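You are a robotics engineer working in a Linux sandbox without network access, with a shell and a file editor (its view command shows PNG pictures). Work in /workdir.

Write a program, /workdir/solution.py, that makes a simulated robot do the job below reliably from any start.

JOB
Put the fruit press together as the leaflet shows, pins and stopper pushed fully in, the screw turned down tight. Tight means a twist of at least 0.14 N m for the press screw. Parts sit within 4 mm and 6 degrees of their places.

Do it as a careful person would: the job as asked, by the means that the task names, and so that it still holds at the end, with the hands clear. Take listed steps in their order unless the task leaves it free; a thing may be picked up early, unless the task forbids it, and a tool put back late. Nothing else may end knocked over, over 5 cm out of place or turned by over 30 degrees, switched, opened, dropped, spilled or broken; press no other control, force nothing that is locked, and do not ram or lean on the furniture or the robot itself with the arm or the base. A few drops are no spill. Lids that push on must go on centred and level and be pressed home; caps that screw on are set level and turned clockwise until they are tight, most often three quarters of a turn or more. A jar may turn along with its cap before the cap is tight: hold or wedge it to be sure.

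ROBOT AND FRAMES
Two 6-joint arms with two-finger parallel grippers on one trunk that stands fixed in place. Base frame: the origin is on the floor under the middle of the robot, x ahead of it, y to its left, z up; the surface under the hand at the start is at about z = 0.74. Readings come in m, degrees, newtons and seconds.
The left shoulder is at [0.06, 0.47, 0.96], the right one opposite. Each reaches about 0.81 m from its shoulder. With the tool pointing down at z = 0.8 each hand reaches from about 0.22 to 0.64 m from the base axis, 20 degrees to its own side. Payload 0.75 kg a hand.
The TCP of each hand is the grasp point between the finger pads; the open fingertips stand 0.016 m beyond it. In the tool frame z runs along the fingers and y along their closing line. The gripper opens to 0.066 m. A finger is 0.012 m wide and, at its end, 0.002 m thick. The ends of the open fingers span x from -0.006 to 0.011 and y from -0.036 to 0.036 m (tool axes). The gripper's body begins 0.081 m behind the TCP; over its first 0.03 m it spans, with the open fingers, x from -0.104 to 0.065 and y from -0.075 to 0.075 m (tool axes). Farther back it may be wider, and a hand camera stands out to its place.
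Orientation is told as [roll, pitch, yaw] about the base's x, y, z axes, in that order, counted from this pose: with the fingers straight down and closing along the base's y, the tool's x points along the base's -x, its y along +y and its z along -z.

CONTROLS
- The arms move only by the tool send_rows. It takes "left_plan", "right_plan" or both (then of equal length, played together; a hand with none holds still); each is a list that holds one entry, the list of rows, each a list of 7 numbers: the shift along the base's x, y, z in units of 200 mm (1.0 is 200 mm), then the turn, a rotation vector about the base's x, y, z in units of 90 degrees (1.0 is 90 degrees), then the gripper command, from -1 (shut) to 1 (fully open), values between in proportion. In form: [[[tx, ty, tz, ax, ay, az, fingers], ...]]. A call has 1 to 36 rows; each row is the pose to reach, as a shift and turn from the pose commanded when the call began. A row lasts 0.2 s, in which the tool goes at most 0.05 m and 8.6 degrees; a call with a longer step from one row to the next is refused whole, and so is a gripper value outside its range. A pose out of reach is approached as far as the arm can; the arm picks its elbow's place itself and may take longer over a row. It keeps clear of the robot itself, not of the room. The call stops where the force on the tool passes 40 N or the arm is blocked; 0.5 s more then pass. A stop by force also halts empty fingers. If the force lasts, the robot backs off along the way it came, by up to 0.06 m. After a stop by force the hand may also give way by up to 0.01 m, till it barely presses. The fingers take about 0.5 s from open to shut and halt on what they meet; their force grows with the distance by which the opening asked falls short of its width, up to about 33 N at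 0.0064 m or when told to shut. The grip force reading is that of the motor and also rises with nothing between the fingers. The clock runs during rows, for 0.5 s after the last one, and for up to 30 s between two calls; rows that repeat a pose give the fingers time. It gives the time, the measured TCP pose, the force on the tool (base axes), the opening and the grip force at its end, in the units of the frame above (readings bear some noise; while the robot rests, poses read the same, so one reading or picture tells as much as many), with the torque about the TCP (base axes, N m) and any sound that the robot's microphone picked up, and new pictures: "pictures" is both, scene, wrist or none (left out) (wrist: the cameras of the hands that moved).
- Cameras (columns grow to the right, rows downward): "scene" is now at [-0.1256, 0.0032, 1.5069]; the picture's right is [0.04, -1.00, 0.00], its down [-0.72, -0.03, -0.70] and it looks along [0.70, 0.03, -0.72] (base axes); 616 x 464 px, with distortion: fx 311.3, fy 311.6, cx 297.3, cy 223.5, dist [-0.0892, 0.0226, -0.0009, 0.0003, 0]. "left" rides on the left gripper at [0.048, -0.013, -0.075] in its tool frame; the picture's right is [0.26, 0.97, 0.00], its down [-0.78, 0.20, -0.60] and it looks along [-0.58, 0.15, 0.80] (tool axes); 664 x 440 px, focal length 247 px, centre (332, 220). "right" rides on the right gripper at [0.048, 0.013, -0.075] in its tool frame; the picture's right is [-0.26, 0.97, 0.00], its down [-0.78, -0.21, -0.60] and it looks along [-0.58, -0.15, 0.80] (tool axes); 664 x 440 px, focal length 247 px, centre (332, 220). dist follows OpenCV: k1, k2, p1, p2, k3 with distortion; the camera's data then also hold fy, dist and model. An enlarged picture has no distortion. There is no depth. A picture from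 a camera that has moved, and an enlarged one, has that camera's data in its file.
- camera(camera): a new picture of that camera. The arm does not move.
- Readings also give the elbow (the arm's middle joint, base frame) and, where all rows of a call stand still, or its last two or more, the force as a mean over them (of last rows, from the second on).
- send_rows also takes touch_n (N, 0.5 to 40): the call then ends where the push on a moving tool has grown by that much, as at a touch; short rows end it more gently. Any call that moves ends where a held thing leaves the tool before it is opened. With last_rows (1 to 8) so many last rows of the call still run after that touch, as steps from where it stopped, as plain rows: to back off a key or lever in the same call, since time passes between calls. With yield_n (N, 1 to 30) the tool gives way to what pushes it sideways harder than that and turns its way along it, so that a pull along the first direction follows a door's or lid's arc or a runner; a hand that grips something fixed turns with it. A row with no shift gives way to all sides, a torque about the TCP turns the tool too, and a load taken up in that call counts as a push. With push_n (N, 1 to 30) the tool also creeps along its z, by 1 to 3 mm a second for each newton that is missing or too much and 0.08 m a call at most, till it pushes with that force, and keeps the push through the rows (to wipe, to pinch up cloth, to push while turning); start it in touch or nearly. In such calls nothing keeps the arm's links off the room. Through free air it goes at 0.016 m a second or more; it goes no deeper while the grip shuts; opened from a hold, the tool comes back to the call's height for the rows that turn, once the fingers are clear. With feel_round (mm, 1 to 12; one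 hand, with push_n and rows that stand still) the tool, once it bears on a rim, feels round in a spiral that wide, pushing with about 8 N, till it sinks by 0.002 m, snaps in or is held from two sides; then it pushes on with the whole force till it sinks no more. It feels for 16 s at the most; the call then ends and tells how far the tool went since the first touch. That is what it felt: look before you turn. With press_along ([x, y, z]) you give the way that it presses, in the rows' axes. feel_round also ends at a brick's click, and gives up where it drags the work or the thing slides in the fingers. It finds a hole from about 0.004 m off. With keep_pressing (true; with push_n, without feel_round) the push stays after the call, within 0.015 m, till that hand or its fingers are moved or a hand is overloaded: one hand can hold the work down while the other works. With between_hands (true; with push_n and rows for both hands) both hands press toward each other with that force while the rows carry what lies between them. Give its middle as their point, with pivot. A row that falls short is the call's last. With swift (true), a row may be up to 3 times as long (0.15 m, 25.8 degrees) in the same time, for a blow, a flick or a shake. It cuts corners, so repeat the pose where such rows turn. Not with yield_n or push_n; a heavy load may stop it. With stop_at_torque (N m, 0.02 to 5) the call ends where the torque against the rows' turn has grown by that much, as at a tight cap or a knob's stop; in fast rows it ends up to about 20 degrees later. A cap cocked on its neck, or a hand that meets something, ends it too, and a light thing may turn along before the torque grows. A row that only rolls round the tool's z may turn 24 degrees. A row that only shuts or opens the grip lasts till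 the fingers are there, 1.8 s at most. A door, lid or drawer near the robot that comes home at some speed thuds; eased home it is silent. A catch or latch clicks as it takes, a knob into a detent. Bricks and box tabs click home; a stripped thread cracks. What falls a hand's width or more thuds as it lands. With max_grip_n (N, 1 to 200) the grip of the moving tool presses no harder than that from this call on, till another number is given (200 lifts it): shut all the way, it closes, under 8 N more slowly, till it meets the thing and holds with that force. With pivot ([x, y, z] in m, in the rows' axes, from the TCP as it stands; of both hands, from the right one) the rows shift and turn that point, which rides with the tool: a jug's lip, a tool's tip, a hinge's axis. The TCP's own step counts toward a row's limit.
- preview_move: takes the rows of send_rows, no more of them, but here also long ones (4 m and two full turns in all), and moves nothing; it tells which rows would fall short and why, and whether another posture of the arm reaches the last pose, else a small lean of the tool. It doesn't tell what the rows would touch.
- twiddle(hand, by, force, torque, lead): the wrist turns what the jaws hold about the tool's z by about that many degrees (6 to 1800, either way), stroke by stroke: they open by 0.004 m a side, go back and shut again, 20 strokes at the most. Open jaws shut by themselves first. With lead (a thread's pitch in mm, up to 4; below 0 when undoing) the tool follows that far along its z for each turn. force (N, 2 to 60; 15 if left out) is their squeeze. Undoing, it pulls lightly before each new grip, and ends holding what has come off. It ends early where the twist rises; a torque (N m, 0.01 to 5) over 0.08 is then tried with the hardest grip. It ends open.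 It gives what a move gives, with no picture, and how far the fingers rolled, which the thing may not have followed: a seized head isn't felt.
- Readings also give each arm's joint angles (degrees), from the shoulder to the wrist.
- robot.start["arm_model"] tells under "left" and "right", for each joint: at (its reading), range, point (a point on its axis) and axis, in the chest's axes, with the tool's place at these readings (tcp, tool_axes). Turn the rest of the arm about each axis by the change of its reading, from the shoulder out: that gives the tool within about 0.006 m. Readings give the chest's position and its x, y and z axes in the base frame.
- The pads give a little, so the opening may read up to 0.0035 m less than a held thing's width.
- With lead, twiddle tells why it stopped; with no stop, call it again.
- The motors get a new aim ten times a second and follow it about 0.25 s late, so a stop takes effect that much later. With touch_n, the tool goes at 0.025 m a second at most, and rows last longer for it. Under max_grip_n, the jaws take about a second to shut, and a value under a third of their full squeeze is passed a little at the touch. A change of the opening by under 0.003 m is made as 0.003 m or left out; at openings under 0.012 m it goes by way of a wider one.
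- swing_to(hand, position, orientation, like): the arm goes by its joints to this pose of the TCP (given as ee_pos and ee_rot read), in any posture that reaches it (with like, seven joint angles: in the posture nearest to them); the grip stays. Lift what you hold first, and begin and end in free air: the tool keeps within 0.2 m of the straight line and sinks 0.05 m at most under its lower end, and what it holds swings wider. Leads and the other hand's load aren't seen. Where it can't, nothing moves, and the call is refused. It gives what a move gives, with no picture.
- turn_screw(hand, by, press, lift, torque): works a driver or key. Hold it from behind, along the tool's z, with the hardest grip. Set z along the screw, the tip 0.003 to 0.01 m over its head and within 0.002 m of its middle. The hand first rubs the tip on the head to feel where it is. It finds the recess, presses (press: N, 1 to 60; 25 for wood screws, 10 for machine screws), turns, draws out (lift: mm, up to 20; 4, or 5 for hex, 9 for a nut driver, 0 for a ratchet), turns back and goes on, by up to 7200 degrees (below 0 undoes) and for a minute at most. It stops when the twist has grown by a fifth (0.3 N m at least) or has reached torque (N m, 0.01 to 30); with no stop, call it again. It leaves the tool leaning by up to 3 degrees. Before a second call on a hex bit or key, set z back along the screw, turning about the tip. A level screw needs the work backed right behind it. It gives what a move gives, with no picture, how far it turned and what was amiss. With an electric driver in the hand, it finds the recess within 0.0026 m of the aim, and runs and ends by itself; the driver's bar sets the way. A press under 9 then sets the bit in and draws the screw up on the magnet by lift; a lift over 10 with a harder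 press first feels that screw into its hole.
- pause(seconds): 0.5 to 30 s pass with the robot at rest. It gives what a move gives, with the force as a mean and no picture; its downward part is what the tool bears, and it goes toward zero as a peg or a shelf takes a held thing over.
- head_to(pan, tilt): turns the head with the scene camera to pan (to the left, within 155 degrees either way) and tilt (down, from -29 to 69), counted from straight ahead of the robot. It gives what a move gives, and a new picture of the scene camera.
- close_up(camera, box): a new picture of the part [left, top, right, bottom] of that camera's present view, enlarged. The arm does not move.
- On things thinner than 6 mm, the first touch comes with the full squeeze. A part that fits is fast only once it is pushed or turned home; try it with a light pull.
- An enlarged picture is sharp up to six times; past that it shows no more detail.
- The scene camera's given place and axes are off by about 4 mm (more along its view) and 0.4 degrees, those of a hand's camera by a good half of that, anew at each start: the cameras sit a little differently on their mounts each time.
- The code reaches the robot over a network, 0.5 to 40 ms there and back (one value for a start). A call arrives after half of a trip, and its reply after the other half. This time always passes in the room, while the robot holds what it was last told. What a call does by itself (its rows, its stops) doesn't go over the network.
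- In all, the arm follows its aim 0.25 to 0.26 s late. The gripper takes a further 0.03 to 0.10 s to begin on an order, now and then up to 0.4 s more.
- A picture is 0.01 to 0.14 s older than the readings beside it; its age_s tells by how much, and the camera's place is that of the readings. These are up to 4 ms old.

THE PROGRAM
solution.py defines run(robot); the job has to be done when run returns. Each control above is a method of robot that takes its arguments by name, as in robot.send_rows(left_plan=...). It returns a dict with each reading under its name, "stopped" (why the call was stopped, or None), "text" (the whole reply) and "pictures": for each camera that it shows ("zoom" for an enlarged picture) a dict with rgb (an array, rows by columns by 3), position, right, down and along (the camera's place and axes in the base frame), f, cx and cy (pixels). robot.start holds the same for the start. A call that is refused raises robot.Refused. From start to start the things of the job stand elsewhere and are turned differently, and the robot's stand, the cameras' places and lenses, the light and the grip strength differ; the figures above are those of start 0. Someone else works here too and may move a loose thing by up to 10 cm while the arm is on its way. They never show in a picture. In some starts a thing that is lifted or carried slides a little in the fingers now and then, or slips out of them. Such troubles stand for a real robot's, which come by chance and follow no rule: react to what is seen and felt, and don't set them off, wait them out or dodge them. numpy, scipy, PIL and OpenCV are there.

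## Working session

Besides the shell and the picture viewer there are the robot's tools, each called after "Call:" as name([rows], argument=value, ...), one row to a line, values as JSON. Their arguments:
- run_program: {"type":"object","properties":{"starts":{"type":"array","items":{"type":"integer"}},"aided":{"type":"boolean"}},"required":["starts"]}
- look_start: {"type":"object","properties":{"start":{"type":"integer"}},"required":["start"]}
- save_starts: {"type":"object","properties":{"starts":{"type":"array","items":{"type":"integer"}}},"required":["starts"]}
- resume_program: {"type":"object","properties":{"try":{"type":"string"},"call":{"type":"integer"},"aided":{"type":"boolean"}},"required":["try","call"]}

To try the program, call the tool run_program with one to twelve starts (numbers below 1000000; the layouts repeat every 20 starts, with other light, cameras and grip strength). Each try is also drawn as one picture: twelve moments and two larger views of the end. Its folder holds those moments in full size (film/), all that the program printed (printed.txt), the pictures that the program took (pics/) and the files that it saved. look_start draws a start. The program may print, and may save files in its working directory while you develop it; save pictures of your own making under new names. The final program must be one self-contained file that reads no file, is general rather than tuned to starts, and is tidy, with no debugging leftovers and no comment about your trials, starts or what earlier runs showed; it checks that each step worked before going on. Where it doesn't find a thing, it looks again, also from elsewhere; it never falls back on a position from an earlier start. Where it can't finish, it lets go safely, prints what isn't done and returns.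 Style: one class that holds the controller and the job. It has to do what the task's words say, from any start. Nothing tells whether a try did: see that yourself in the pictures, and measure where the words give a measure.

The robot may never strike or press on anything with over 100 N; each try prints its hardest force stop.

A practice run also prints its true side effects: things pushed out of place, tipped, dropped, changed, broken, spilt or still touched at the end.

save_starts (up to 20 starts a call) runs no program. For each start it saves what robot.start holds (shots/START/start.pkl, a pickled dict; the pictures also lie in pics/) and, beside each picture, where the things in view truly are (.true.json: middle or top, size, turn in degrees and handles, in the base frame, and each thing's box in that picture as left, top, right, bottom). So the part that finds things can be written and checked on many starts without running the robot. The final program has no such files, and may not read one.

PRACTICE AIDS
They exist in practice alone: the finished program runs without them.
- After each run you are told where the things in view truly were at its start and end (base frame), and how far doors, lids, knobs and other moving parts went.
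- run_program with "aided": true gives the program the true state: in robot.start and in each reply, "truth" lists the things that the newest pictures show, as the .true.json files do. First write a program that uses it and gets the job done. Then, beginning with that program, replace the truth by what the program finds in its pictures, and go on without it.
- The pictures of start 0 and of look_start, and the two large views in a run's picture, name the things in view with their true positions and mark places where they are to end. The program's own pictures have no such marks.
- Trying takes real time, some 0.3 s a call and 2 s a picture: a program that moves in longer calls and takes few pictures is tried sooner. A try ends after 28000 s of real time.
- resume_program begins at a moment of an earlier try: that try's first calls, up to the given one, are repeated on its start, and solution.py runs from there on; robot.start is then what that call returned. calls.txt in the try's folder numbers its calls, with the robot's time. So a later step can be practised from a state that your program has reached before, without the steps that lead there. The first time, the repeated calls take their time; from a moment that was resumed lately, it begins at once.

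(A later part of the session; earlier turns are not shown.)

```bash
cd /workdir; cat src/b_vision.py src/c_search.py
```

```text
class PressBuilder:
    """Sees the parts, moves the arms and builds the press."""

    def __init__(self, robot):
        self.robot = robot
        self.random = np.random.default_rng(1)
        self.pose, self.shape, self.parent = {}, {}, {}
        self.arms, self.done = {}, {}
        for hand, side in SIDE.items():
            self.arms[hand] = Record(joints=None, read=None, width=OPEN, aim=None, grip=OPEN, holds=None, held_width=0.0,
                                     error=np.zeros(30), doubt=np.eye(30), trim=np.zeros(6), adrift=False)
            along, right = unit([-0.5767, 0.1528 * side, 0.8025]), unit([0.256 * side, 0.9667, 0])
            down = unit(np.cross(along, right))
            mount = pose_of([0.0476, -0.0128 * side, -0.0746], np.array([np.cross(down, along), down, along]).T)
            self.add(hand, hand_shape(side), np.eye(4))
            self.add(hand + ' camera', None, mount, hand)
            self.add(hand + ' grip', None, np.eye(4), hand)
            for finger in (1, -1):
                self.add(f'{hand} finger {finger}', finger_shape(finger), np.eye(4), hand)
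            for link in ('upper arm', 'forearm'):
                self.add(f'{hand} {link}', SHAPES[link], np.eye(4))
        self.note(robot.start)

    # ------------------------------------------------------------ the model of the room

    def add(self, name, form, pose, parent=None):
        self.pose[name], self.parent[name] = pose, parent
        if form is not None:
            self.shape[name] = form

    def family(self, name):
        """A body and all that rides on it."""
        riders = [self.family(child) for child, parent in self.parent.items() if parent == name]
        return sum(riders, [name])

    def put(self, name, pose):
        change = pose @ inverse(self.pose[name])
        for member in self.family(name)[1:]:
            self.pose[member] = change @ self.pose[member]
        self.pose[name] = pose

    def things(self):
        """The bodies that are not part of the robot."""
        return [name for name in self.shape if name.split()[0] not in SIDE]

    def visible(self, name):
        """Those of a body's family that have a shape."""
        return [member for member in self.family(name) if member in self.shape]

    def solids(self, names):
        frames = [self.pose[name] @ self.shape[name].frames for name in names]
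        sizes = [self.shape[name].sizes for name in names]
        return np.concatenate(frames + [np.zeros((0, 4, 4))]), np.concatenate(sizes + [np.zeros((0, 5))])

    def outline(self, name, eye):
        """Points on the edges of a body as seen from the eye, and the step along the edge at each."""
        form, pose = self.shape[name], self.pose[name]
        points, steps = [carry(pose, form.points)], [form.steps @ pose[:3, :3].T]
        for own, (radius, low, high) in form.barrels:
            axes = pose @ own
            x, y, _ = carry(inverse(axes), eye[None])[0]
            count = int(np.clip((high - low) / 0.004, 2, 12))
            heights = low + (high - low) * (np.arange(count) + 0.5) / count
            for sign in (1, -1):
                angle = np.arctan2(y, x) + sign * np.arccos(min(1, radius / (np.hypot(x, y) + 1e-9)))
                points.append(carry(axes, np.outer(heights, UP) + radius * np.array([np.cos(angle), np.sin(angle), 0])))
                steps.append(np.tile(axes[:3, 2] * (high - low) / count, (count, 1)))
        return np.concatenate(points), np.concatenate(steps)

    # ------------------------------------------------------------ seeing

    def view_of(self, camera, picture):
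        rgb = np.ascontiguousarray(picture['rgb'])
        view = Record(camera=camera, eye=camera + ' camera', f=picture['f'], rgb=rgb, maps={},
                      centre=np.array([picture['cx'], picture['cy']]), size=np.array(rgb.shape[1::-1]),
                      image=cv2.GaussianBlur(rgb.astype(np.float32), (0, 0), 0.7), colours=colour_masks(rgb))
        view.gates = {colour: cv2.dilate(mask.astype(np.uint8), np.ones((7, 7))) > 0
                      for colour, mask in view.colours.items()}
        return view

    def look(self, camera, points=None, margin=0.012):
        """A picture from a camera, enlarged to the given points as far as that stays sharp."""
        if points is None:
            return self.view_of(camera, self.robot.camera(camera=camera)['pictures'][camera])
        lens = self.robot.start['pictures'][camera]
        size = np.array(lens['rgb'].shape[1::-1])
        local = carry(inverse(self.pose[camera + ' camera']), np.asarray(points))
        depth = np.maximum(local[:, 2:], 0.03)
        slopes = local[:, :2] / depth
        squares = (slopes ** 2).sum(axis=1)[:, None]
        bend = lens['dist'][:2] if lens.get('dist') is not None else (0, 0)
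        where = lens['f'] * slopes * (1 + bend[0] * squares + bend[1] * squares ** 2) + (lens['cx'], lens['cy'])
        border = lens['f'] * margin / depth
        low, high = np.clip([(where - border).min(axis=0), (where + border).max(axis=0)], 0, size)
        half = size * np.clip(((high - low) / size).max(), 1 / 6, 0.99) / 2
        middle = np.clip((low + high) / 2, half, size - half)
        reply = self.robot.close_up(camera=camera, box=np.r_[middle - half, middle + half].tolist())
        return self.view_of(camera, reply['pictures']['zoom'])

    def project(self, view, points):
        """Where points lie in a view, and how far ahead of the camera."""
        eye = self.pose[view.eye]
        local = (points - eye[:3, 3]) @ eye[:3, :3]
        return view.centre + view.f * local[..., :2] / np.maximum(local[..., 2:], 0.005), local[..., 2]

    def finger_mask(self, view):
        """The part of a hand camera's picture that its own fingers cover."""
        mask = np.zeros(view.size[::-1], np.uint8)
        blade = np.array([(8.5, -0.5, 16), (-1.5, -0.5, 16), (9.5, 3.5, 16), (-25, 6, -50), (22, 5, -43),
                          (21, 27, -43), (-25, 27, -50)])
        knuckle = np.array([(x, y, z) for x, z in ((21, -42), (27, -46), (30, -54), (-26, -52), (-26, -81))
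                            for y in (5, 41)])
        for finger in (1, -1):
            for piece in (blade, knuckle):
                corners = carry(self.pose[f'{view.camera} finger {finger}'], piece * (1, finger, 1) * MM)
                hull = cv2.convexHull(self.project(view, corners)[0].astype(np.int32))
                cv2.fillConvexPoly(mask, hull, 1)
        return cv2.dilate(mask, np.ones((7, 7))) > 0

    def samples(self, view, names):
        """The points on the edges of these bodies that a view should show, and how they move in it."""
        eye = self.pose[view.eye]
        outlines = [self.outline(name, eye[:3, 3]) for name in names]
        points, steps = (np.concatenate(column) for column in zip(*outlines))
        owner = np.repeat(np.arange(len(names)), [len(outline[0]) for outline in outlines])
        where, depth = self.project(view, points)
        along = self.project(view, points + steps)[0] - self.project(view, points - steps)[0]
        length = np.linalg.norm(along, axis=1) / 2
        keep = (depth > 0.015) & (length > 0.3) & ((where > 3) & (where < view.size - 4)).all(axis=1)
        if view.camera in SIDE and not names[0].startswith(view.camera):
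            keep &= ~pixels(self.finger_mask(view), where)
        screens = [name for name in self.shape if name != 'leaflet' and not name.startswith(view.camera)]
        keep[keep] = ~hidden(points[keep], eye[:3, 3], *self.solids(screens))
        where, depth = where[keep], depth[keep]
        slopes = (where - view.centre) / view.f
        motion = (eye[:3, :2].T - slopes[..., None] * eye[:3, 2]) * (view.f / depth)[:, None, None]
        return Record(view=view, names=names, points=points[keep], owner=owner[keep], where=where, motion=motion,
                      normals=along[keep, ::-1] * (0.5, -0.5) / length[keep, None],
                      weights=np.minimum(length[keep] / 4, 1),
                      colours=np.array([self.shape[name].colour for name in names])[owner[keep]])

    def sensitivity(self, seen, free):
        """How the samples move in their picture with each of the free twists."""
        columns = []
        for name, twists in free.items():
            family = self.family(name)
            sign = np.isin(seen.names, family)[seen.owner] - float(seen.view.eye in family)
            lever = (seen.points - self.pose[name][:3, 3])[:, None]
            moves = np.concatenate([seen.motion, np.cross(lever, seen.motion)], axis=2)
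            columns.append(sign[:, None, None] * moves @ twists)
        return np.concatenate(columns, axis=2)

    def edge_gaps(self, view, colour, where, normals):
        """How far it is from these pixels to the next edge of like direction."""
        if colour not in view.maps:
            view.maps[colour] = edge_distances(view.rgb, view.gates[colour])
        direction = np.round(np.arctan2(normals[..., 1], normals[..., 0]) * 8 / np.pi).astype(int) % 8
        spot = np.clip(where + 0.5, 0, view.size - 1).astype(int)
        return view.maps[colour][direction, spot[..., 1], spot[..., 0]]

    def nudge(self, free, amounts):
        for name, twists in free.items():
            self.put(name, twisted(self.pose[name], twists @ amounts[:twists.shape[1]]))
            amounts = amounts[twists.shape[1]:]

    def hunt(self, views, free, names):
        """The amounts of the free twists that bring most edges onto edges, searched at random from coarse to fine."""
        groups = []
        for view in views:
            seen = self.samples(view, names)
            moves = self.sensitivity(seen, free)
            useful = seen.weights * (abs(moves).max(axis=(1, 2)) > 0.05)
            chosen = self.random.random(len(useful)) < useful * 260 / max(useful.sum(), 260)
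            for colour in set(seen.colours[chosen]):
                part = chosen & (seen.colours == colour)
                groups.append((view, colour, seen.where[part], seen.normals[part], moves[part].astype(np.float32)))
        size = sum(twists.shape[1] for twists in free.values())
        if not groups:
            return np.zeros(size)
        across = np.concatenate([np.einsum('ni,nik->nk', group[3], group[4]) for group in groups])
        metric = across.T @ across / len(across)
        blur = np.clip(np.sqrt(np.trace(metric)) / 3, 1.5, 9)
        trials = self.random.normal(0, 1.3, (3000, size))
        trials[0] = 0
        for _ in range(6):
            score = -1.5 * (trials ** 2).sum(axis=1)
            for view, colour, where, normals, moves in groups:
                moved = where + (trials.astype(np.float32) @ moves.reshape(-1, size).T).reshape(len(trials), -1, 2)
                score += (1 / (1 + (self.edge_gaps(view, colour, moved, normals) / blur) ** 2)).sum(axis=1)
            best = trials[np.argsort(-score)[:40]]
            noise = np.linalg.cholesky(np.linalg.inv(2 * np.eye(size) + metric / (0.6 * blur) ** 2))
            trials = np.r_[best, np.repeat(best, 20, axis=0) + self.random.normal(size=(800, size)) @ noise.T]
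            blur = max(0.6 * blur, 1.2)
        return best[0]

    def fit(self, views, free, names=None, hunt=True):
        """Move the free bodies, within their spreads, until the edges of the named ones lie on those in the views.

        Returns for each named body how many of its edge points were in view and what share of them was met.
        """
        names = names or self.things()
        amounts = np.zeros(sum(twists.shape[1] for twists in free.values()))
        if hunt:
            amounts = self.hunt(views, free, names)
            self.nudge(free, amounts)
        for radius in (4, 3, 2, 2):
            rows, misses, weights, owners, shown = [], [], [], [], []
            for view in views:
                seen = self.samples(view, names)
                miss, strength = np.zeros((2, len(seen.where)))
                for colour in set(seen.colours):
                    part = seen.colours == colour
                    miss[part], strength[part] = nearest_edges(view.image, view.gates[colour], seen.where[part],
                                                               seen.normals[part], radius)
                rows.append(np.einsum('ni,nik->nk', seen.normals, self.sensitivity(seen, free)))
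                misses.append(miss)
                weights.append(seen.weights * np.minimum(strength / 12, 1))
                owners.append(seen.owner)
                shown.append(seen.weights)
            rows, misses, weights, owners, shown = map(np.concatenate, (rows, misses, weights, owners, shown))
            step = np.zeros_like(amounts)
            for scale in np.geomspace(radius / 2, radius / 5, 6):
                trust = weights / (1 + ((misses - rows @ step) / scale) ** 2)
                normal = rows.T @ (rows * trust[:, None]) + np.eye(len(step))
                step = np.linalg.solve(normal, rows.T @ (trust * misses) - amounts)
            self.nudge(free, step)
            amounts = amounts + step
        met = shown * (weights > 0) * (abs(misses - rows @ step) < 0.8)
        result = Record(amount={}, share={}, doubt={})
        for index, name in enumerate(names):
            result.amount[name] = shown[owners == index].sum()
            result.share[name] = met[owners == index].sum() / (result.amount[name] + 3)
        result.met, result.overall = met.sum(), met.sum() / (shown.sum() + 3)
        result.evidence = met.sum() - 0.4 * shown.sum()
        covariance = np.linalg.inv(normal)
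        for name, twists in free.items():
            count = twists.shape[1]
            result.doubt[name] = twists @ covariance[:count, :count] @ twists.T
            covariance = covariance[count:, count:]
        return result

    def review(self, views, name, guesses):
        """Fit a part from each of these poses and keep the best. Returns the share of its edges that is met."""
        found = []
        for pose in guesses:
            self.put(name, pose)
            result = self.fit(views, {name: self.looseness(name)}, self.visible(name))
            found.append((result.evidence - 2 * bool(found), result.overall, self.pose[name]))
            if result.overall > 0.8 and result.met > 40:
                break
        _, share, pose = max(found, key=lambda match: match[0])
        self.put(name, pose)
        return share

    def search(self, name, view, middle, reach, stances, tries=6):
        """Look for a thing that stands in one of these stances somewhere within reach of the middle.

        Returns the best matches, each as its merit and its pose. The model is left as it was.
        """
        known, family = self.pose[name], self.family(name)
        step = np.clip(3 * np.linalg.norm(self.pose[view.eye][:3, 3] - [*middle[:2], TABLE]) / view.f, 0.002, 0.005)
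        ticks = [np.arange(-half, half + 1e-6, step) for half in np.broadcast_to(reach, 2)]
        grid = np.stack(np.meshgrid(*ticks, [0]), axis=-1).reshape(-1, 3)
        leads = []
        for stance in stances:
            self.put(name, shifted(stance, [*middle[:2], TABLE]))
            shifts = grid[self.colour_share(view, family, grid, 6) > 0.6]
            colour = self.colour_share(view, family, shifts, 40)
            shifts, colour = shifts[colour > 0.55], colour[colour > 0.55]
            if len(shifts):
                score = colour + 2 * self.edge_share(view, family, shifts)
                leads += [(score[k], shifted(self.pose[name], shifts[k])) for k in np.argsort(-score)[:300]]
        leads.sort(key=lambda lead: -lead[0])
        tried, found = [], []
        for _, pose in leads:
            if len(tried) < tries and all(gap(pose, other) > (12, 0) or gap(pose, other)[1] > 25 for other in tried):
                tried.append(pose)
                self.put(name, pose)
                result = self.fit([view], {name: spread((3, 3, 0), (0, 0, 6 * (len(stances) > 1)))}, family)
                merit = result.overall * self.colour_share(view, family, np.zeros((1, 3)), 40)[0]
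                found.append((merit * min(1, sum(result.amount.values()) / 25), self.pose[name]))
        self.put(name, known)
        return sorted(found, key=lambda match: -match[0])

    def colour_share(self, view, names, shifts, count):
        """For each shift of these bodies, the share of their inner points that has the right colour in the view."""
        shares = []
        for colour in {self.shape[name].colour for name in names} - {'any'}:
            core = np.concatenate([carry(self.pose[name], self.shape[name].core) for name in names
                                   if self.shape[name].colour == colour])
            core = core[np.unique(np.linspace(0, len(core) - 1, count).astype(int))]
            shares.append(pixels(view.colours[colour], self.project(view, core + shifts[:, None])[0]).mean(axis=1))
        return np.mean(shares, axis=0) if shares else np.ones(len(shifts))

    def edge_share(self, view, names, shifts):
        """For each shift of these bodies, about which share of their edges lies on edges of the view."""
        eye = self.pose[view.eye][:3, 3] - np.median(shifts, axis=0)
        shares = []
        for name in names:
            points, steps = self.outline(name, eye)
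            chosen = self.random.permutation(np.flatnonzero(~hidden(points, eye, *self.solids(names))))
            chosen = chosen[:max(20, 90 // len(names))]
            where = self.project(view, points[chosen] + shifts[:, None])[0]
            along = self.project(view, points[chosen] + steps[chosen] + shifts[:, None])[0] - where
            gaps = self.edge_gaps(view, self.shape[name].colour, where, along[..., ::-1] * (1, -1))
            inside = ((where > 0) & (where < view.size)).all(axis=2)
            shares.append(inside / (1 + (gaps / 2.5) ** 2))
        return np.concatenate(shares, axis=1).mean(axis=1)
```

```bash
cd /workdir; cat src/d_motion.py src/e_survey.py
```

```text
    # ------------------------------------------------------------ where the hands truly are

    def error_terms(self, hand, joints):
        """The twists that make up the way from the tool's reading to its true pose; the last six are local."""
        arm = links(hand, joints)
        per_joint = jacobian(arm)
        return np.c_[2 * per_joint, 0.6 * per_joint * joint_play(arm)[0], spread(1.2, 0.8, arm.tool[:3, :3]),
                     spread(1.5, 0.4), spread(1.0, 0.2)]

    def note(self, reply):
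        """Bring the model of the robot up to these readings."""
        for hand, arm in self.arms.items():
            axes = Rotation.from_euler('xyz', reply[f'{hand}_ee_rot'], degrees=True).as_matrix() @ FINGERS_DOWN
            read = pose_of(reply[f'{hand}_ee_pos'], axes)
            joints = np.delete(reply[f'{hand}_joint angles'], 2) * JOINT_SIGNS[hand]
            per_joint = jacobian(links(hand, joints)) * np.repeat([1 / MM, 300], 3)[:, None]
            miss = twist_between(links(hand, joints).tool, read) * np.repeat([1 / MM, 300], 3)
            joints = joints + np.linalg.solve(per_joint.T @ per_joint + 4 * np.eye(6), per_joint.T @ miss)
            if arm.joints is not None:
                fade = np.r_[np.ones(24), np.full(6, np.exp(-abs(joints - arm.joints).max() / 20))]
                arm.error, arm.doubt = fade * arm.error, np.outer(fade, fade) * arm.doubt + np.diag(1 - fade ** 2)
            arm.read, arm.joints, arm.width = read, joints, reply[f'{hand}_gripper_width']
            arm.force = np.array(reply[f'{hand}_ft_force'])
            self.put(hand, twisted(read, self.error_terms(hand, joints) @ arm.error))
            frames = links(hand, joints)
            self.pose[f'{hand} upper arm'], self.pose[f'{hand} forearm'] = frames.upper, frames.fore
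            for finger in (1, -1):
                self.pose[f'{hand} finger {finger}'] = self.pose[hand] @ at(y=finger * arm.width / 2 / MM)
        return reply

    def hand_spread(self, hand):
        """The twists by which the hand's true pose is uncertain."""
        arm = self.arms[hand]
        terms, floor = self.error_terms(hand, arm.joints), spread(1.2, 0.3)
        return np.linalg.cholesky(1.5 * terms @ arm.doubt @ terms.T + floor @ floor.T)

    def learn(self, hand, result):
        """Take the pose that a fit has found for the hand into the model of its error."""
        arm = self.arms[hand]
        terms = self.error_terms(hand, arm.joints)
        arm.doubt[24:, 24:] += 0.5 * np.eye(6)
        gain = arm.doubt @ terms.T @ np.linalg.inv(terms @ arm.doubt @ terms.T + result.doubt[hand])
        arm.error = arm.error + gain @ (twist_between(arm.read, self.pose[hand]) - terms @ arm.error)
        arm.doubt = arm.doubt - gain @ terms @ arm.doubt
        left = twist_between(arm.read, self.pose[hand]) - terms @ arm.error
        arm.error[24:] += np.linalg.solve(terms[:, 24:], left)

    def joints_for(self, hand, pose):
        """The joint readings at which the tool truly has this pose; None if it is out of reach."""
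        joints = solve_arm(hand, pose)
        if joints is None:
            joints = solve_arm(hand, shifted(pose, 0.015 * unit(SHOULDER[hand] - pose[:3, 3]) + 0.015 * UP))
        for _ in range(2):
            if joints is not None:
                joints = solve_arm(hand, twisted(pose, -self.error_terms(hand, joints) @ self.arms[hand].error))
        return joints

    # ------------------------------------------------------------ keeping clear

    def obstacles(self, hand, ignore=()):
        own = self.family(hand) + [f'{hand} upper arm', f'{hand} forearm', *ignore]
        return self.solids([name for name in self.shape if name not in own])

    def hull(self, hand, width, loaded=False):
        """Points on the hand at this opening, and on its load, in the tool frame."""
        points = [self.shape[hand].skin]
        points += [self.shape[f'{hand} finger {finger}'].skin + (0, finger * width / 2, 0) for finger in (1, -1)]
        if loaded and self.arms[hand].holds:
            points += [carry(inverse(self.pose[hand]) @ self.pose[name], self.shape[name].skin)
                       for name in self.family(self.arms[hand].holds)]
        return np.concatenate(points)

    def room(self, points, obstacles, enough=0.03):
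        """The least distance of these points from the obstacles and the table."""
        frames, sizes = obstacles
        extent = np.einsum('mij,mj->mi', abs(frames[:, :3, :3]), sizes[:, :3]) + enough
        low, high = frames[:, :3, 3] - extent, frames[:, :3, 3] + extent
        near = ((low < points.max(axis=0)) & (high > points.min(axis=0))).all(axis=1)
        least = min(enough, points[:, 2].min() - TABLE)
        close = ((points[:, None] > low[near]) & (points[:, None] < high[near])).all(axis=2)
        if close.any():
            near[near] = close.any(axis=0)
            least = min(least, distances(points[close.any(axis=1)], frames[near], sizes[near]).min())
        return least

    def arm_room(self, hand, joints, hull, obstacles):
        arm = links(hand, joints)
        tool = twisted(arm.tool, self.error_terms(hand, joints) @ self.arms[hand].error)
        forearm = np.linspace(arm.pivots[2], arm.pivots[3], 12)
        return min(self.room(carry(tool, hull), obstacles), self.room(forearm, obstacles, 0.07) - 0.04)

    def route(self, hand, goal):
        """Joint angles along a free way from where the arm is to the goal, with as wide a berth as can be had."""
        arm, obstacles = self.arms[hand], self.obstacles(hand)
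        hull = self.hull(hand, arm.width, loaded=True)
        ends = [(links(hand, joints).tool, self.arm_room(hand, joints, hull, obstacles))
                for joints in (arm.joints, goal)]
        known = {}

        def length(start, end):
            return abs((end - start) * (2, 2, 1.5, 1, 1, 0.6)).max()

        def berth(start, end):
            """The least room along a stretch; near the ends of the way, less than elsewhere will do."""
            key = start.tobytes() + end.tobytes()
            if key not in known:
                known[key] = 0.03
                for joints in np.linspace(start, end, int(length(start, end) / 2.5) + 2):
                    tool, room = links(hand, joints).tool, self.arm_room(hand, joints, hull, obstacles)
                    due = min(least - 0.002 + 0.15 * gap(pose, tool)[0] * MM for pose, least in ends)
                    if room < due:
                        known[key] = min(known[key], room * max(1, 0.012 / max(due, 0.002)))
                    if known[key] < 0.005:
                        break
            return known[key]

        def above(joints):
            tool, stops = links(hand, joints).tool, [joints]
            for height in (0.04, 0.09, 0.15, 0.25):
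                inward = unit(SHOULDER[hand] - tool[:3, 3])
                higher = [solve_arm(hand, shifted(tool, height * UP + back * inward)) for back in (0, 0.03, 0.07)]
                stops += [stop for stop in higher if stop is not None and stop[2] > 29 and stop[4] > 12 and length(joints, stop) < 90][:1]
                stops.append(joints + (0, -90 * height, 0, 0, 0, 0))
            return stops

        def anywhere(joints):
            stop = joints + self.random.normal(0, 1, 6) * (12, 12, 14, 10, 15, 10) + (0, -14, 4, 0, 0, 0)
            return np.clip(stop, (-90, -60, 29, -165, 15, -165), (90, 62, 140, 165, 118, 165))

        ways = [[arm.joints, first, last, goal] for first in above(arm.joints) for last in above(goal)]
        ways.sort(key=lambda way: sum(map(length, way, way[1:])))
        ways += [[arm.joints, anywhere(arm.joints), anywhere(goal), goal] for _ in range(150)]
        for wanted, count in ((0.022, 81), (0.012, None), (0.005, None)):
            for way in ways[:count]:
                if all(berth(way[k], way[k + 1]) >= wanted for k in (0, 2, 1)):
                    return [stop for before, stop in zip(way, way[1:]) if stop is not before]
        raise RuntimeError(f'the {hand} arm has no free way')

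    # ------------------------------------------------------------ moving

    def send(self, hand, aims, **options):
        """Give the motors these joint angles, one a row. Tells whether all rows ran."""
        arm = self.arms[hand]
        poses = []
        for joints in aims:
            pose = links(hand, np.clip(joints, *JOINT_RANGE)).tool
            start = poses[-1] if poses else arm.aim
            count = int(max(np.divide(gap(start, pose), (140, 24)))) + 1
            poses += [twisted(start, twist_between(start, pose) * (k + 1) / count) for k in range(count)]
        while poses:
            count = next((k for k, pose in enumerate(poses[:36]) if gap(arm.aim, pose)[1] > 160), 36)
            batch, poses = poses[:count], poses[count:]
            rows = [[*(twist_between(arm.aim, pose) / np.repeat([0.2, np.pi / 2], 3)).tolist(), 2 * arm.grip / OPEN - 1]
                    for pose in batch]
            reply = self.note(self.robot.send_rows(**{f'{hand}_plan': [rows]}, swift=True, **options))
            arm.aim = batch[-1]
            if reply['stopped'] or 'short by' in reply['text']:
                arm.aim = links(hand, arm.joints - self.play(hand, arm.joints)[0]).tool
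                arm.adrift = True
                return False
        return True

    def play(self, hand, joints):
        """How far each joint comes to rest beyond its aim, and how far friction holds it back."""
        arm = self.arms[hand]
        sag, friction = joint_play(links(hand, joints), WEIGHTS.get(kind_of(arm.holds or ''), 0.0))
        return sag + arm.trim, friction

    def follow(self, hand, path, push=None):
        """Lead the joints along a path, leaning the aims against sag and friction, and then let them rest.

        A push, in newtons, builds up at the tool along the way. Without one the way is taken to be free.
        """
        arm = self.arms[hand]
        aims = []
        for k, (before, joints) in enumerate(zip([arm.joints] + path, path)):
            frames = links(hand, joints)
            sag, friction = self.play(hand, joints)
            give = joint_give(frames, STILL if push is None else push * (k + 1) / len(path), frames.tool[:3, 3])
            way = np.clip((joints - before + 0.05 * give) / 0.02, -1, 1)
            aims.append(joints - sag + give + friction * way)
        whole = self.send(hand, aims + aims[-1:] * 2 + [joints - sag])
        if whole and push is None and len(path) > 2:
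            miss = max(np.divide(gap(frames.tool, arm.read), (10, 3)))
            if arm.adrift or miss > 1:
                arm.aim, arm.adrift = twisted(arm.aim, twist_between(frames.tool, arm.read)), False
                whole = miss < 2
            else:
                arm.trim = arm.trim + 0.1 * np.clip(arm.joints - joints, -0.6, 0.6)
        if not whole and push is None:
            raise RuntimeError(f'the {hand} arm was stopped on its way')

    def travel(self, hand, pose):
        """Go to a pose by a free way."""
        goal = self.joints_for(hand, pose)
        if goal is None:
            raise RuntimeError(f'the {hand} hand cannot reach its goal')
        path, start = [], self.arms[hand].joints
        for joints in self.route(hand, goal):
            count = int(abs((joints - start) / (4, 4, 5, 9, 8, 13)).max()) + 3
            share = (1 - np.cos(np.linspace(0, np.pi, count + 1)[1:])) / 4 + np.linspace(0, 0.5, count + 1)[1:]
            path += list(start + share[:, None] * (joints - start))
            start = joints
        self.follow(hand, path)

    def trace(self, hand, poses, push=None):
        """Lead the tool through poses that lie close together."""
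        path = [self.arms[hand].joints]
        for pose in poses:
            path.append(self.joints_for(hand, pose))
            if path[-1] is None or abs(path[-1] - path[-2]).max() > 30:
                raise RuntimeError(f'the {hand} hand cannot reach its goal')
        self.follow(hand, path[1:], push)

    def glide(self, hand, pose, pace=0.008, push=None):
        """Move the tool in a straight line, by steps of at most the pace."""
        start = self.pose[hand]
        count = int(max(np.divide(gap(start, pose), (pace / MM, 3)))) + 1
        self.trace(hand, [twisted(start, twist_between(start, pose) * (k + 1) / count) for k in range(count)], push)

    def settle(self, hand, name, goal, axis, slack, tries=8):
        """Bring the hand, or what it holds, to a goal: within the slack across the axis, and loosely along it.

        Every joint that moves stops a little off its mark, so as few are moved as will do.
        """
        arm = self.arms[hand]
        weights = np.diag(np.repeat([1 / slack, 1 / np.radians(1.0)], 3))
        weights[:3, :3] += np.outer(axis, axis) * (1 / 0.002 - 1 / slack)
        for _ in range(tries):
            miss = weights @ twist_between(self.pose[name], goal)
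            if np.linalg.norm(miss) < 1:
                return True
            if max(np.divide(gap(self.pose[name], goal), (10, 5))) > 1:
                break
            frames = links(hand, arm.joints)
            effect = weights @ jacobian(frames, self.pose[name][:3, 3])
            scatter = 0.04 + 0.6 * MM * np.linalg.norm(np.linalg.pinv(jacobian(frames), 0.02)[:, :3], axis=1)
            options = []
            for chosen in list(product((0, 1), repeat=6))[1:]:
                part = effect * chosen
                step = np.linalg.solve(part.T @ part + 0.03 * np.eye(6), part.T @ miss)
                left = ((miss - part @ step) ** 2).sum() + 0.3 * ((part * scatter) ** 2).sum()
                options.append((left + 0.03 * step @ step, step))
            self.follow(hand, [arm.joints + min(options, key=lambda option: option[0])[1]])
        return False

    def set_fingers(self, hand, width, rows=3):
        arm = self.arms[hand]
        arm.grip = float(np.clip(width, 0, OPEN))
        self.note(self.robot.send_rows(**{f'{hand}_plan': [[[0] * 6 + [2 * arm.grip / OPEN - 1]] * rows]}))

    def park_pose(self, hand):
        return pose_of([0.24, 0.56 * SIDE[hand], 1.12], FINGERS_DOWN)

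    def park(self, hand):
        if gap(self.pose[hand], self.park_pose(hand))[0] > 40:
            self.travel(hand, self.park_pose(hand))

    def clear_view(self):
        for hand in SIDE:
            self.park(hand)

    def wake(self, hand):
        """Take the arm out of the scene camera's way, from a known aim."""
        pose = self.park_pose(hand)
        angles = Rotation.from_matrix(pose[:3, :3] @ FINGERS_DOWN).as_euler('xyz', degrees=True)
        rise = max(0.0, 1.13 - self.arms[hand].read[2, 3])
        self.note(self.robot.send_rows(**{f'{hand}_plan': [[[0, 0, rise / 0.2 * k / 6, 0, 0, 0, 1] for k in range(1, 7)]]}))
        self.note(self.robot.swing_to(hand=hand, position=pose[:3, 3].tolist(), orientation=angles.tolist(),
                                      like=np.insert(solve_arm(hand, pose) * JOINT_SIGNS[hand], 2, 0).tolist()))
        self.arms[hand].aim = pose

    # ------------------------------------------------------------ finding things

    def bounds(self, *names):
        return np.concatenate([carry(self.pose[name], self.shape[name].skin) for name in names])

    def aim_head(self, pan, tilt):
        picture = self.note(self.robot.head_to(pan=pan, tilt=tilt))['pictures']['scene']
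        left, _, right = np.linalg.svd(np.array([picture['right'], picture['down'], picture['along']]).T)
        self.add('scene camera', None, pose_of(picture['position'], left @ right))

    def survey(self):
        """Find all things on the table with the scene camera."""
        self.aim_head(2, 42)
        for name in ('base', 'rack', 'stand', 'block', 'cradle', 'plunger', 'cap', 'wide hoop', 'narrow hoop'):
            self.add(name, SHAPES[name], at())
        riders = [(f'stave {k}', 'stave', 'rack', pocket) for k, pocket in enumerate(POCKETS)]
        riders += [('yoke', 'yoke', 'stand', at(z=4)), ('screw', 'screw', 'block', at(z=4))]
        riders += [(name, name.split()[0], 'cradle', seat) for name, seat in zip(('pin 0', 'pin 1', 'stopper'), PIN_SEATS)]
        for name, kind, holder, seat in riders:
            self.add(name, SHAPES[kind], seat, holder)
        bands = [np.array([0.52, y, TABLE]) for y in (-0.34, 0.03, 0.4)]
        corners = np.array([(x, y, z) for x, z in ((-0.27, 0), (0.2, 0.16)) for y in (-0.26, 0.26)])
        views = [self.look('scene', middle + corners) for middle in bands]
        facing = [at(yaw=yaw) for yaw in range(-40, 41, 10)]
        for name in [name for name in self.things() if self.parent[name] is None]:
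            stances = facing if len(self.family(name)) > 1 or name == 'base' else [at()]
            matches = sum((self.search(name, view, middle, (0.22, 0.19), stances, 4)
                           for view, middle in zip(views, bands)), [])
            matches.sort(key=lambda match: -match[0])
            self.put(name, matches[0][1])
        roots = [name for name in self.things() if self.parent[name] is None]
        views = [self.look('scene', self.bounds(*self.family(name))) for name in roots]
        free = {name: spread((3, 3, 0), (0, 0, 2)) for name in roots}
        result = self.fit(views, {'scene camera': spread(4, 0.4), **free}, hunt=False)
        result = self.fit(views, {'scene camera': spread(4, 0.4), **free}, hunt=False)
        self.add('leaflet', SHAPES['leaflet'], self.pose['rack'])

    def calibrate(self, hand):
        """Find how the hand's camera sits from its fingers, and the arm's error from views of the base."""
        camera, fingers = f'{hand} camera', [f'{hand} finger {finger}' for finger in (1, -1)]
        base = self.pose['base'][:3, 3]
        heading = bearing(base - SHOULDER[hand])
        for k, (swing, tilt, roll) in enumerate(((0, 45, 0), (35, 50, 0), (-30, 30, 180), (10, 60, 0))):
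            axes = tool_axes(heading + SIDE[hand] * swing, tilt, roll)
            place = base + 0.3 * UP - (0.1, 0.1, 0.16, 0.1)[k] * unit([*(base - SHOULDER[hand])[:2], 0])
            self.travel(hand, pose_of(place, axes))
            if k < 3:
                self.set_fingers(hand, (OPEN, 0.036, OPEN)[k])
            view = self.look(hand)
            mount = spread((1.5, 1.5, 3) if k == 0 else (0.7, 0.7, 1.5), 0.1, self.pose[camera][:3, :3])
            if k < 3:
                r = self.fit([view], {camera: mount}, fingers)
            self.fit([view], {hand: self.hand_spread(hand)})
            result = self.fit([view], {hand: self.hand_spread(hand)})
            if result.overall > 0.55:
                self.learn(hand, result)


    def check_table(self):
        pass
```

```bash
cd /workdir; cat src/f_handling.py
```

```text
    # ------------------------------------------------------------ choosing grasps

    def strain(self, hand, pose, hull, obstacles):
        """How awkward a pose of the hand is: zero with room and reach to spare, infinite with none."""
        joints = self.joints_for(hand, pose)
        if joints is None or joints[2] < 26:
            return np.inf
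        room = self.arm_room(hand, joints, hull, obstacles)
        spare = np.array([(66 - joints[1]) / 7, (joints[2] - 22) / 32, (joints[4] - 6) / 16,
                          (168 - abs(joints[3:]).max()) / 20, (room + 0.0005) / 0.006])
        return np.maximum(1 / spare - 1, 0).sum() if spare.min() > 0 else np.inf

    def leaned(self, hand, pose, degrees):
        """The tool turned about its point so that the wrist comes nearer to the shoulder."""
        axis = unit(np.cross(pose[:3, 2], pose[:3, 3] - SHOULDER[hand]))
        return twisted(pose, np.r_[0, 0, 0, np.radians(degrees) * axis])

    def way_to_take(self, hand, name, grasp, obstacles):
        """The least awkward pose for this grasp on the part where it is."""
        hull, options = self.hull(hand, grasp.opening), []
        for yaw in TURNS[kind_of(name)]:
            pose = self.pose[name] @ at(yaw=yaw) @ grasp.pose
            for lean in (0, 3, 6):
                tool = self.leaned(hand, pose, lean)
                options.append(Record(cost=self.strain(hand, tool, hull, obstacles) + lean / 6, yaw=yaw,
                                      tool=inverse(self.pose[name]) @ tool))
                if options[-1].cost < 0.5 + lean / 6:
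                    break
        return min(options, key=lambda option: option.cost)

    def way_to_leave(self, hand, name, tool, width, place, obstacles):
        """The least awkward turn of the part in its place, and depth for letting go, with the tool so on the part."""
        hull, options = self.hull(hand, width + 0.003), []
        for yaw in place.turns or TURNS[kind_of(name)]:
            mouth = shifted(place.pose @ at(yaw=yaw), -place.depth * place.axis)
            before = self.strain(hand, shifted(mouth, -(place.lead + 0.015) * place.axis) @ tool, hull, obstacles) / 2
            for depth in np.unique(np.minimum(place.least + np.array([0, 3, 6, 12]) * MM, place.most)):
                cost = before + (place.most - depth) / 0.012
                if cost < np.inf:
                    cost += self.strain(hand, shifted(mouth, depth * place.axis) @ tool, hull, obstacles)
                options.append(Record(cost=cost, mouth=mouth, depth=depth))
        return min(options, key=lambda option: option.cost)

    def around_place(self, name, place, ignore=()):
        """The solids that the hand has to keep clear of when it leaves a part in its place."""
        return self.solids([thing for thing in self.things()
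                            if thing not in (name, *ignore) and kind_of(thing) != place.snug])

    def plan(self, name, place, hands=SIDE, ignore=()):
        """The least awkward hand and grasp for bringing a part to a place."""
        best = Record(cost=np.inf)
        here = self.solids([thing for thing in self.things() if thing not in ignore])
        there = self.around_place(name, place, ignore)
        for hand, grasp in product(hands, GRASPS[kind_of(name)]):
            if grasp.bother < best.cost:
                take = self.way_to_take(hand, name, grasp, here)
                cost = grasp.bother + take.cost
                if cost < best.cost:
                    cost += self.way_to_leave(hand, name, grasp.pose, grasp.width, place, there).cost
                if cost < best.cost:
                    best = Record(cost=cost, hand=hand, grasp=grasp, take=take)
        return best

    def way_out(self, hand, pose, width):
        """A shift that takes the open fingers clear of what lies between them."""
        hull, obstacles, options = self.hull(hand, width), self.obstacles(hand), []
        for angle in range(-90, 91, 15):
            shift = -0.04 * pose[:3, :3] @ turn('y', angle)[:, 2]
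            if shift[2] > -0.003:
                costs = [self.strain(hand, shifted(pose, share * shift), hull, obstacles) for share in (0.2, 0.5, 1)]
                options.append((np.minimum(costs, 50).sum() + abs(angle) / 200 - 10 * shift[2], shift))
        return min(options, key=lambda option: option[0])[1]

    # ------------------------------------------------------------ taking and placing

    def looseness(self, name):
        """The twists by which a part that nothing holds may be off its known pose."""
        return spread(*LOOSENESS.get(kind_of(name), (1.2, (1.5, 1.5, 0))), self.pose[name][:3, :3])

    def sight(self, hand, name, body=None, doubt=None, around=()):
        """Look at a part with the hand's and the scene's camera, and fit the hand and the body that bears the part.

        Tells whether the part was seen there.
        """
        body, doubt = (name, self.looseness(name)) if body is None else (body, doubt)
        views = [self.look(hand), self.look('scene', np.concatenate([self.bounds(name), *around]))]
        result = self.fit(views, {hand: self.hand_spread(hand), body: doubt})
        if result.share[name] < 0.65:
            first = self.pose[body]
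            if self.fit(views, {body: 4 * doubt}, self.visible(body)).share[name] > result.share[name] + 0.08:
                result = self.fit(views, {hand: self.hand_spread(hand), body: doubt})
            else:
                self.put(body, first)
        if result.overall > 0.45:
            self.learn(hand, result)
        self.last_sight = result
        return result.share[name] > 0.45

    def sight_load(self, hand, scale=1.0, around=()):
        """Find how the held part sits in the fingers."""
        arm = self.arms[hand]
        doubt = spread(scale * np.array([1, 0.4, 1]), scale * np.array([1, 1.5, 0.7]), self.pose[hand][:3, :3])
        self.pose[f'{hand} grip'] = self.pose[hand]
        if not self.grips(hand) or not self.sight(hand, arm.holds, f'{hand} grip', doubt, around):
            raise RuntimeError(f'the {arm.holds} is not seen in the fingers')

    def grips(self, hand):
        """Whether the fingers still stand as far apart as on the part that they took."""
        arm = self.arms[hand]
        return arm.holds is not None and arm.width > max(arm.held_width - 0.006, 0.001)

    def grip(self, name, plan):
        hand, grasp, arm = plan.hand, plan.grasp, self.arms[plan.hand]
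        self.park(OTHER[hand])
        shift = self.way_out(hand, self.pose[name] @ plan.take.tool, grasp.opening)
        arm.grip = grasp.opening
        self.travel(hand, shifted(self.pose[name] @ plan.take.tool, shift))
        if not self.sight(hand, name):
            raise RuntimeError(f'the {name} is not where it was')
        tool = self.pose[name] @ plan.take.tool
        self.glide(hand, tool)
        self.settle(hand, hand, tool, tool[:3, 2], 0.0015, 3)
        if gap(self.pose[hand], tool)[0] > 6:
            raise RuntimeError(f'the hand does not get to the {name}')
        self.set_fingers(hand, 0)
        if not max(grasp.width - 0.006, 0.001) < arm.width < grasp.width + 0.003:
            raise RuntimeError(f'the {name} is not in the fingers')
        self.hold(hand, name, self.pose[name] @ at(yaw=plan.take.yaw) @ grasp.pose)

    def take(self, name, plan):
        self.grip(name, plan)
        self.lift(plan.hand)
        self.sight_load(plan.hand, 2)

    def hold(self, hand, name, meant):
        """Let a part ride on the hand, squared up between the fingers as the grasp was meant."""
        tool, arm = self.pose[hand], self.arms[hand]
        squared = twisted(meant, np.r_[tool[:3, 1] * ((tool[:3, 3] - meant[:3, 3]) @ tool[:3, 1]),
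                                       np.cross(meant[:3, 1], tool[:3, 1])])
        self.put(name, squared @ inverse(meant) @ self.pose[name])
        self.parent[name], arm.holds, arm.held_width = f'{hand} grip', name, arm.width

    def lift(self, hand, way=UP):
        """Draw the held part out of what it stands in."""
        points, obstacles = self.bounds(self.arms[hand].holds), self.obstacles(hand)
        length = next((length for length in np.arange(0.025, 0.08, 0.005)
                       if self.room(points + length * way, obstacles) > 0.012), 0.03)
        self.glide(hand, shifted(self.pose[hand], length * way), 0.006, STILL)

    def let_go(self, hand):
        """Open the fingers as far as there is room for them, and draw back."""
        arm = self.arms[hand]
        obstacles = self.obstacles(hand)
        widths = np.clip(arm.width + np.array([24, 18, 13, 9, 6]) * MM, 0.0125, OPEN)
        opening = next((width for width in widths
                        if self.room(carry(self.pose[hand], self.hull(hand, width)), obstacles) > 0.003), widths[-1])
        if arm.holds:
            self.parent[arm.holds], arm.holds = None, None
        self.set_fingers(hand, opening)
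        self.glide(hand, shifted(self.pose[hand], self.way_out(hand, self.pose[hand], opening)), 0.006)

    def tool_for(self, hand, pose):
        """The pose of the tool that brings its load to this pose."""
        return pose @ inverse(self.pose[self.arms[hand].holds]) @ self.pose[hand]

    def insert(self, hand, place):
        """Lead the held part into its place, far enough for letting go. Returns the pose that it should sink to."""
        arm, axis = self.arms[hand], place.axis
        name = arm.holds
        leave = self.way_to_leave(hand, name, inverse(self.pose[name]) @ self.pose[hand], arm.width, place,
                                  self.around_place(name, place))
        self.say('leave', leave.cost, leave.depth)
        if leave.cost == np.inf:
            raise RuntimeError(f'the {name} cannot be put in as it is held')
        around, entered = [carry(leave.mouth, self.shape[name].skin)], min(0.003, leave.depth - 0.0015)

        def depth():
            return (self.pose[name] - leave.mouth)[:3, 3] @ axis

        def tool_at(depth):
            return self.tool_for(hand, shifted(leave.mouth, depth * axis))

        self.travel(hand, tool_at(-place.lead - 0.025))
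        self.sight_load(hand, 1, around)
        for attempt in range(12):
            self.glide(hand, tool_at(entered - 0.007), push=STILL if attempt else None)
            self.sight_load(hand, 0.5, around)
            ok = self.settle(hand, name, shifted(leave.mouth, (entered - 0.006) * axis), axis, place.play, 3)
            self.say('settled', ok, twist_between(leave.mouth, self.pose[name]))
            for force in (0.5, 2.5):
                if depth() < entered:
                    self.glide(hand, tool_at(min(entered + 0.001, leave.depth)), 0.003, force * axis * (entered > 0))
                    self.say('pressed', twist_between(leave.mouth, self.pose[name]))
            if depth() < entered:
                continue
            force = 0
            while depth() < leave.depth - 0.0012 and force < 7:
                before = depth()
                goal = min(leave.depth, before + np.clip(before, 0.009, 0.02))
                self.glide(hand, tool_at(goal), 0.004, force * axis)
                force = force + 2 if depth() - before < (goal - before) / 2 else 0
                self.say('deeper', force, twist_between(leave.mouth, self.pose[name]))
            self.sight_load(hand, 0.7, around)
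            self.say('in', leave.depth * 1000, twist_between(leave.mouth, self.pose[name]))
            if depth() > leave.depth - 0.0025 and gap(leave.mouth, self.pose[name])[1] < 3:
                return shifted(leave.mouth, place.depth * axis)
        raise RuntimeError(f'the {name} does not go in')

    def homed(self, name, place):
        """The pose in its place that is nearest to how a part is turned now."""
        pose = self.pose[name]
        return twisted(pose, np.r_[(place.pose - pose)[:3, 3], np.cross(pose[:3, 2], place.pose[:3, 2])])

    def push_home(self, hand, place):
        """Push the held part along its axis, harder as long as it is not fully in."""
        name = self.arms[hand].holds
        for force in (5, 8, 11):
            goal = shifted(self.homed(name, place), 0.0005 * place.axis - 0.0007 * UP)
            self.glide(hand, self.tool_for(hand, goal), 0.001, force * place.axis)
            self.sight_load(hand)
            self.say('pushed', force, twist_between(self.homed(name, place), self.pose[name]))
            if (place.pose - self.pose[name])[:3, 3] @ place.axis < 0.0008:
                break

    def set_down(self, hand, spot):
        """Put the held part on the table."""
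        arm = self.arms[hand]
        name = arm.holds
        pose = self.way_to_leave(hand, name, inverse(self.pose[name]) @ self.pose[hand], arm.width, spot,
                                 self.around_place(name, spot)).mouth
        self.travel(hand, self.tool_for(hand, shifted(pose, 0.025 * UP)))
        self.sight_load(hand)
        self.glide(hand, self.tool_for(hand, shifted(pose, 0.004 * UP)))
        self.glide(hand, self.tool_for(hand, pose), 0.002, -1.5 * UP)
        self.set_fingers(hand, max(arm.width + 0.006, 0.0125))
        self.let_go(hand)

    def fingertip(self, point, axes):
        """The pose of the tool that has its shut fingertips at a point."""
        return pose_of(point, axes) @ at(*-FINGERTIP)

    def way_to_poke(self, name, goal, points, way, snug):
        """The least awkward hand and tool poses for pushing a part at a point, the given way, to a goal."""
        around = self.solids([thing for thing in self.things() if thing != name and kind_of(thing) != snug])
        now, then = ((pose @ self.shape[name].frames, self.shape[name].sizes) for pose in (self.pose[name], goal))
        options = []
        for point, hand, swing, tilt, roll in product(points, SIDE, range(-60, 61, 20), range(15, 76, 10), (0, 180)):
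            tool = self.fingertip(point, tool_axes(bearing(point - SHOULDER[hand]) + swing, tilt, roll))
            if self.joints_for(hand, tool) is not None:
                hull = self.hull(hand, 0)
                back = next((length for length in np.arange(0.004, 0.04, 0.002)
                             if self.room(carry(tool, hull) - length * way, now) > 0.005), np.inf)
                if back < np.inf:
                    ahead = next((length for length in np.arange(-back, 0.04, 0.0005)
                                  if self.room(carry(tool, hull) + length * way, then) < 0), 0.04)
                    start, end = shifted(tool, -back * way), shifted(tool, ahead * way)
                    cost = sum(self.strain(hand, pose, hull, around) for pose in (start, end, shifted(start, 0.025 * UP)))
                    cost += back / 0.004 + 0.3 * (roll == 180) + 5 * (ahead == 0.04)
                    options.append(Record(cost=cost, hand=hand, start=start, end=end))
        return min(options, key=lambda option: option.cost, default=Record(cost=np.inf))

    def poke(self, name, goal, points, way, force=0, snug=''):
        """Push a part at a point with the shut fingertips, the given way, to a goal. Returns the hand that did it."""
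        plan = self.way_to_poke(name, goal, points, way, snug)
        self.say('poke', name, plan.cost, *((plan.hand, plan.start[:3, 2], gap(plan.start, plan.end)[0]) if plan.cost < np.inf else ()))
        if plan.cost == np.inf:
            raise RuntimeError(f'no finger gets to the {name}')
        hand = plan.hand
        self.park(OTHER[hand])
        self.arms[hand].grip = 0
        self.travel(hand, shifted(plan.start, 0.025 * UP))
        self.sight(hand, name)
        self.glide(hand, plan.start, 0.006)
        self.settle(hand, hand, plan.start, way, 0.0015, 2)
        self.glide(hand, plan.end, 0.002, force * way)
        self.say('poked', twist_between(plan.end, self.pose[hand]))
        self.glide(hand, shifted(self.pose[hand], -0.007 * way), 0.004, STILL)
        self.glide(hand, shifted(self.pose[hand], 0.03 * UP))
        self.put(name, goal)
        return hand
```

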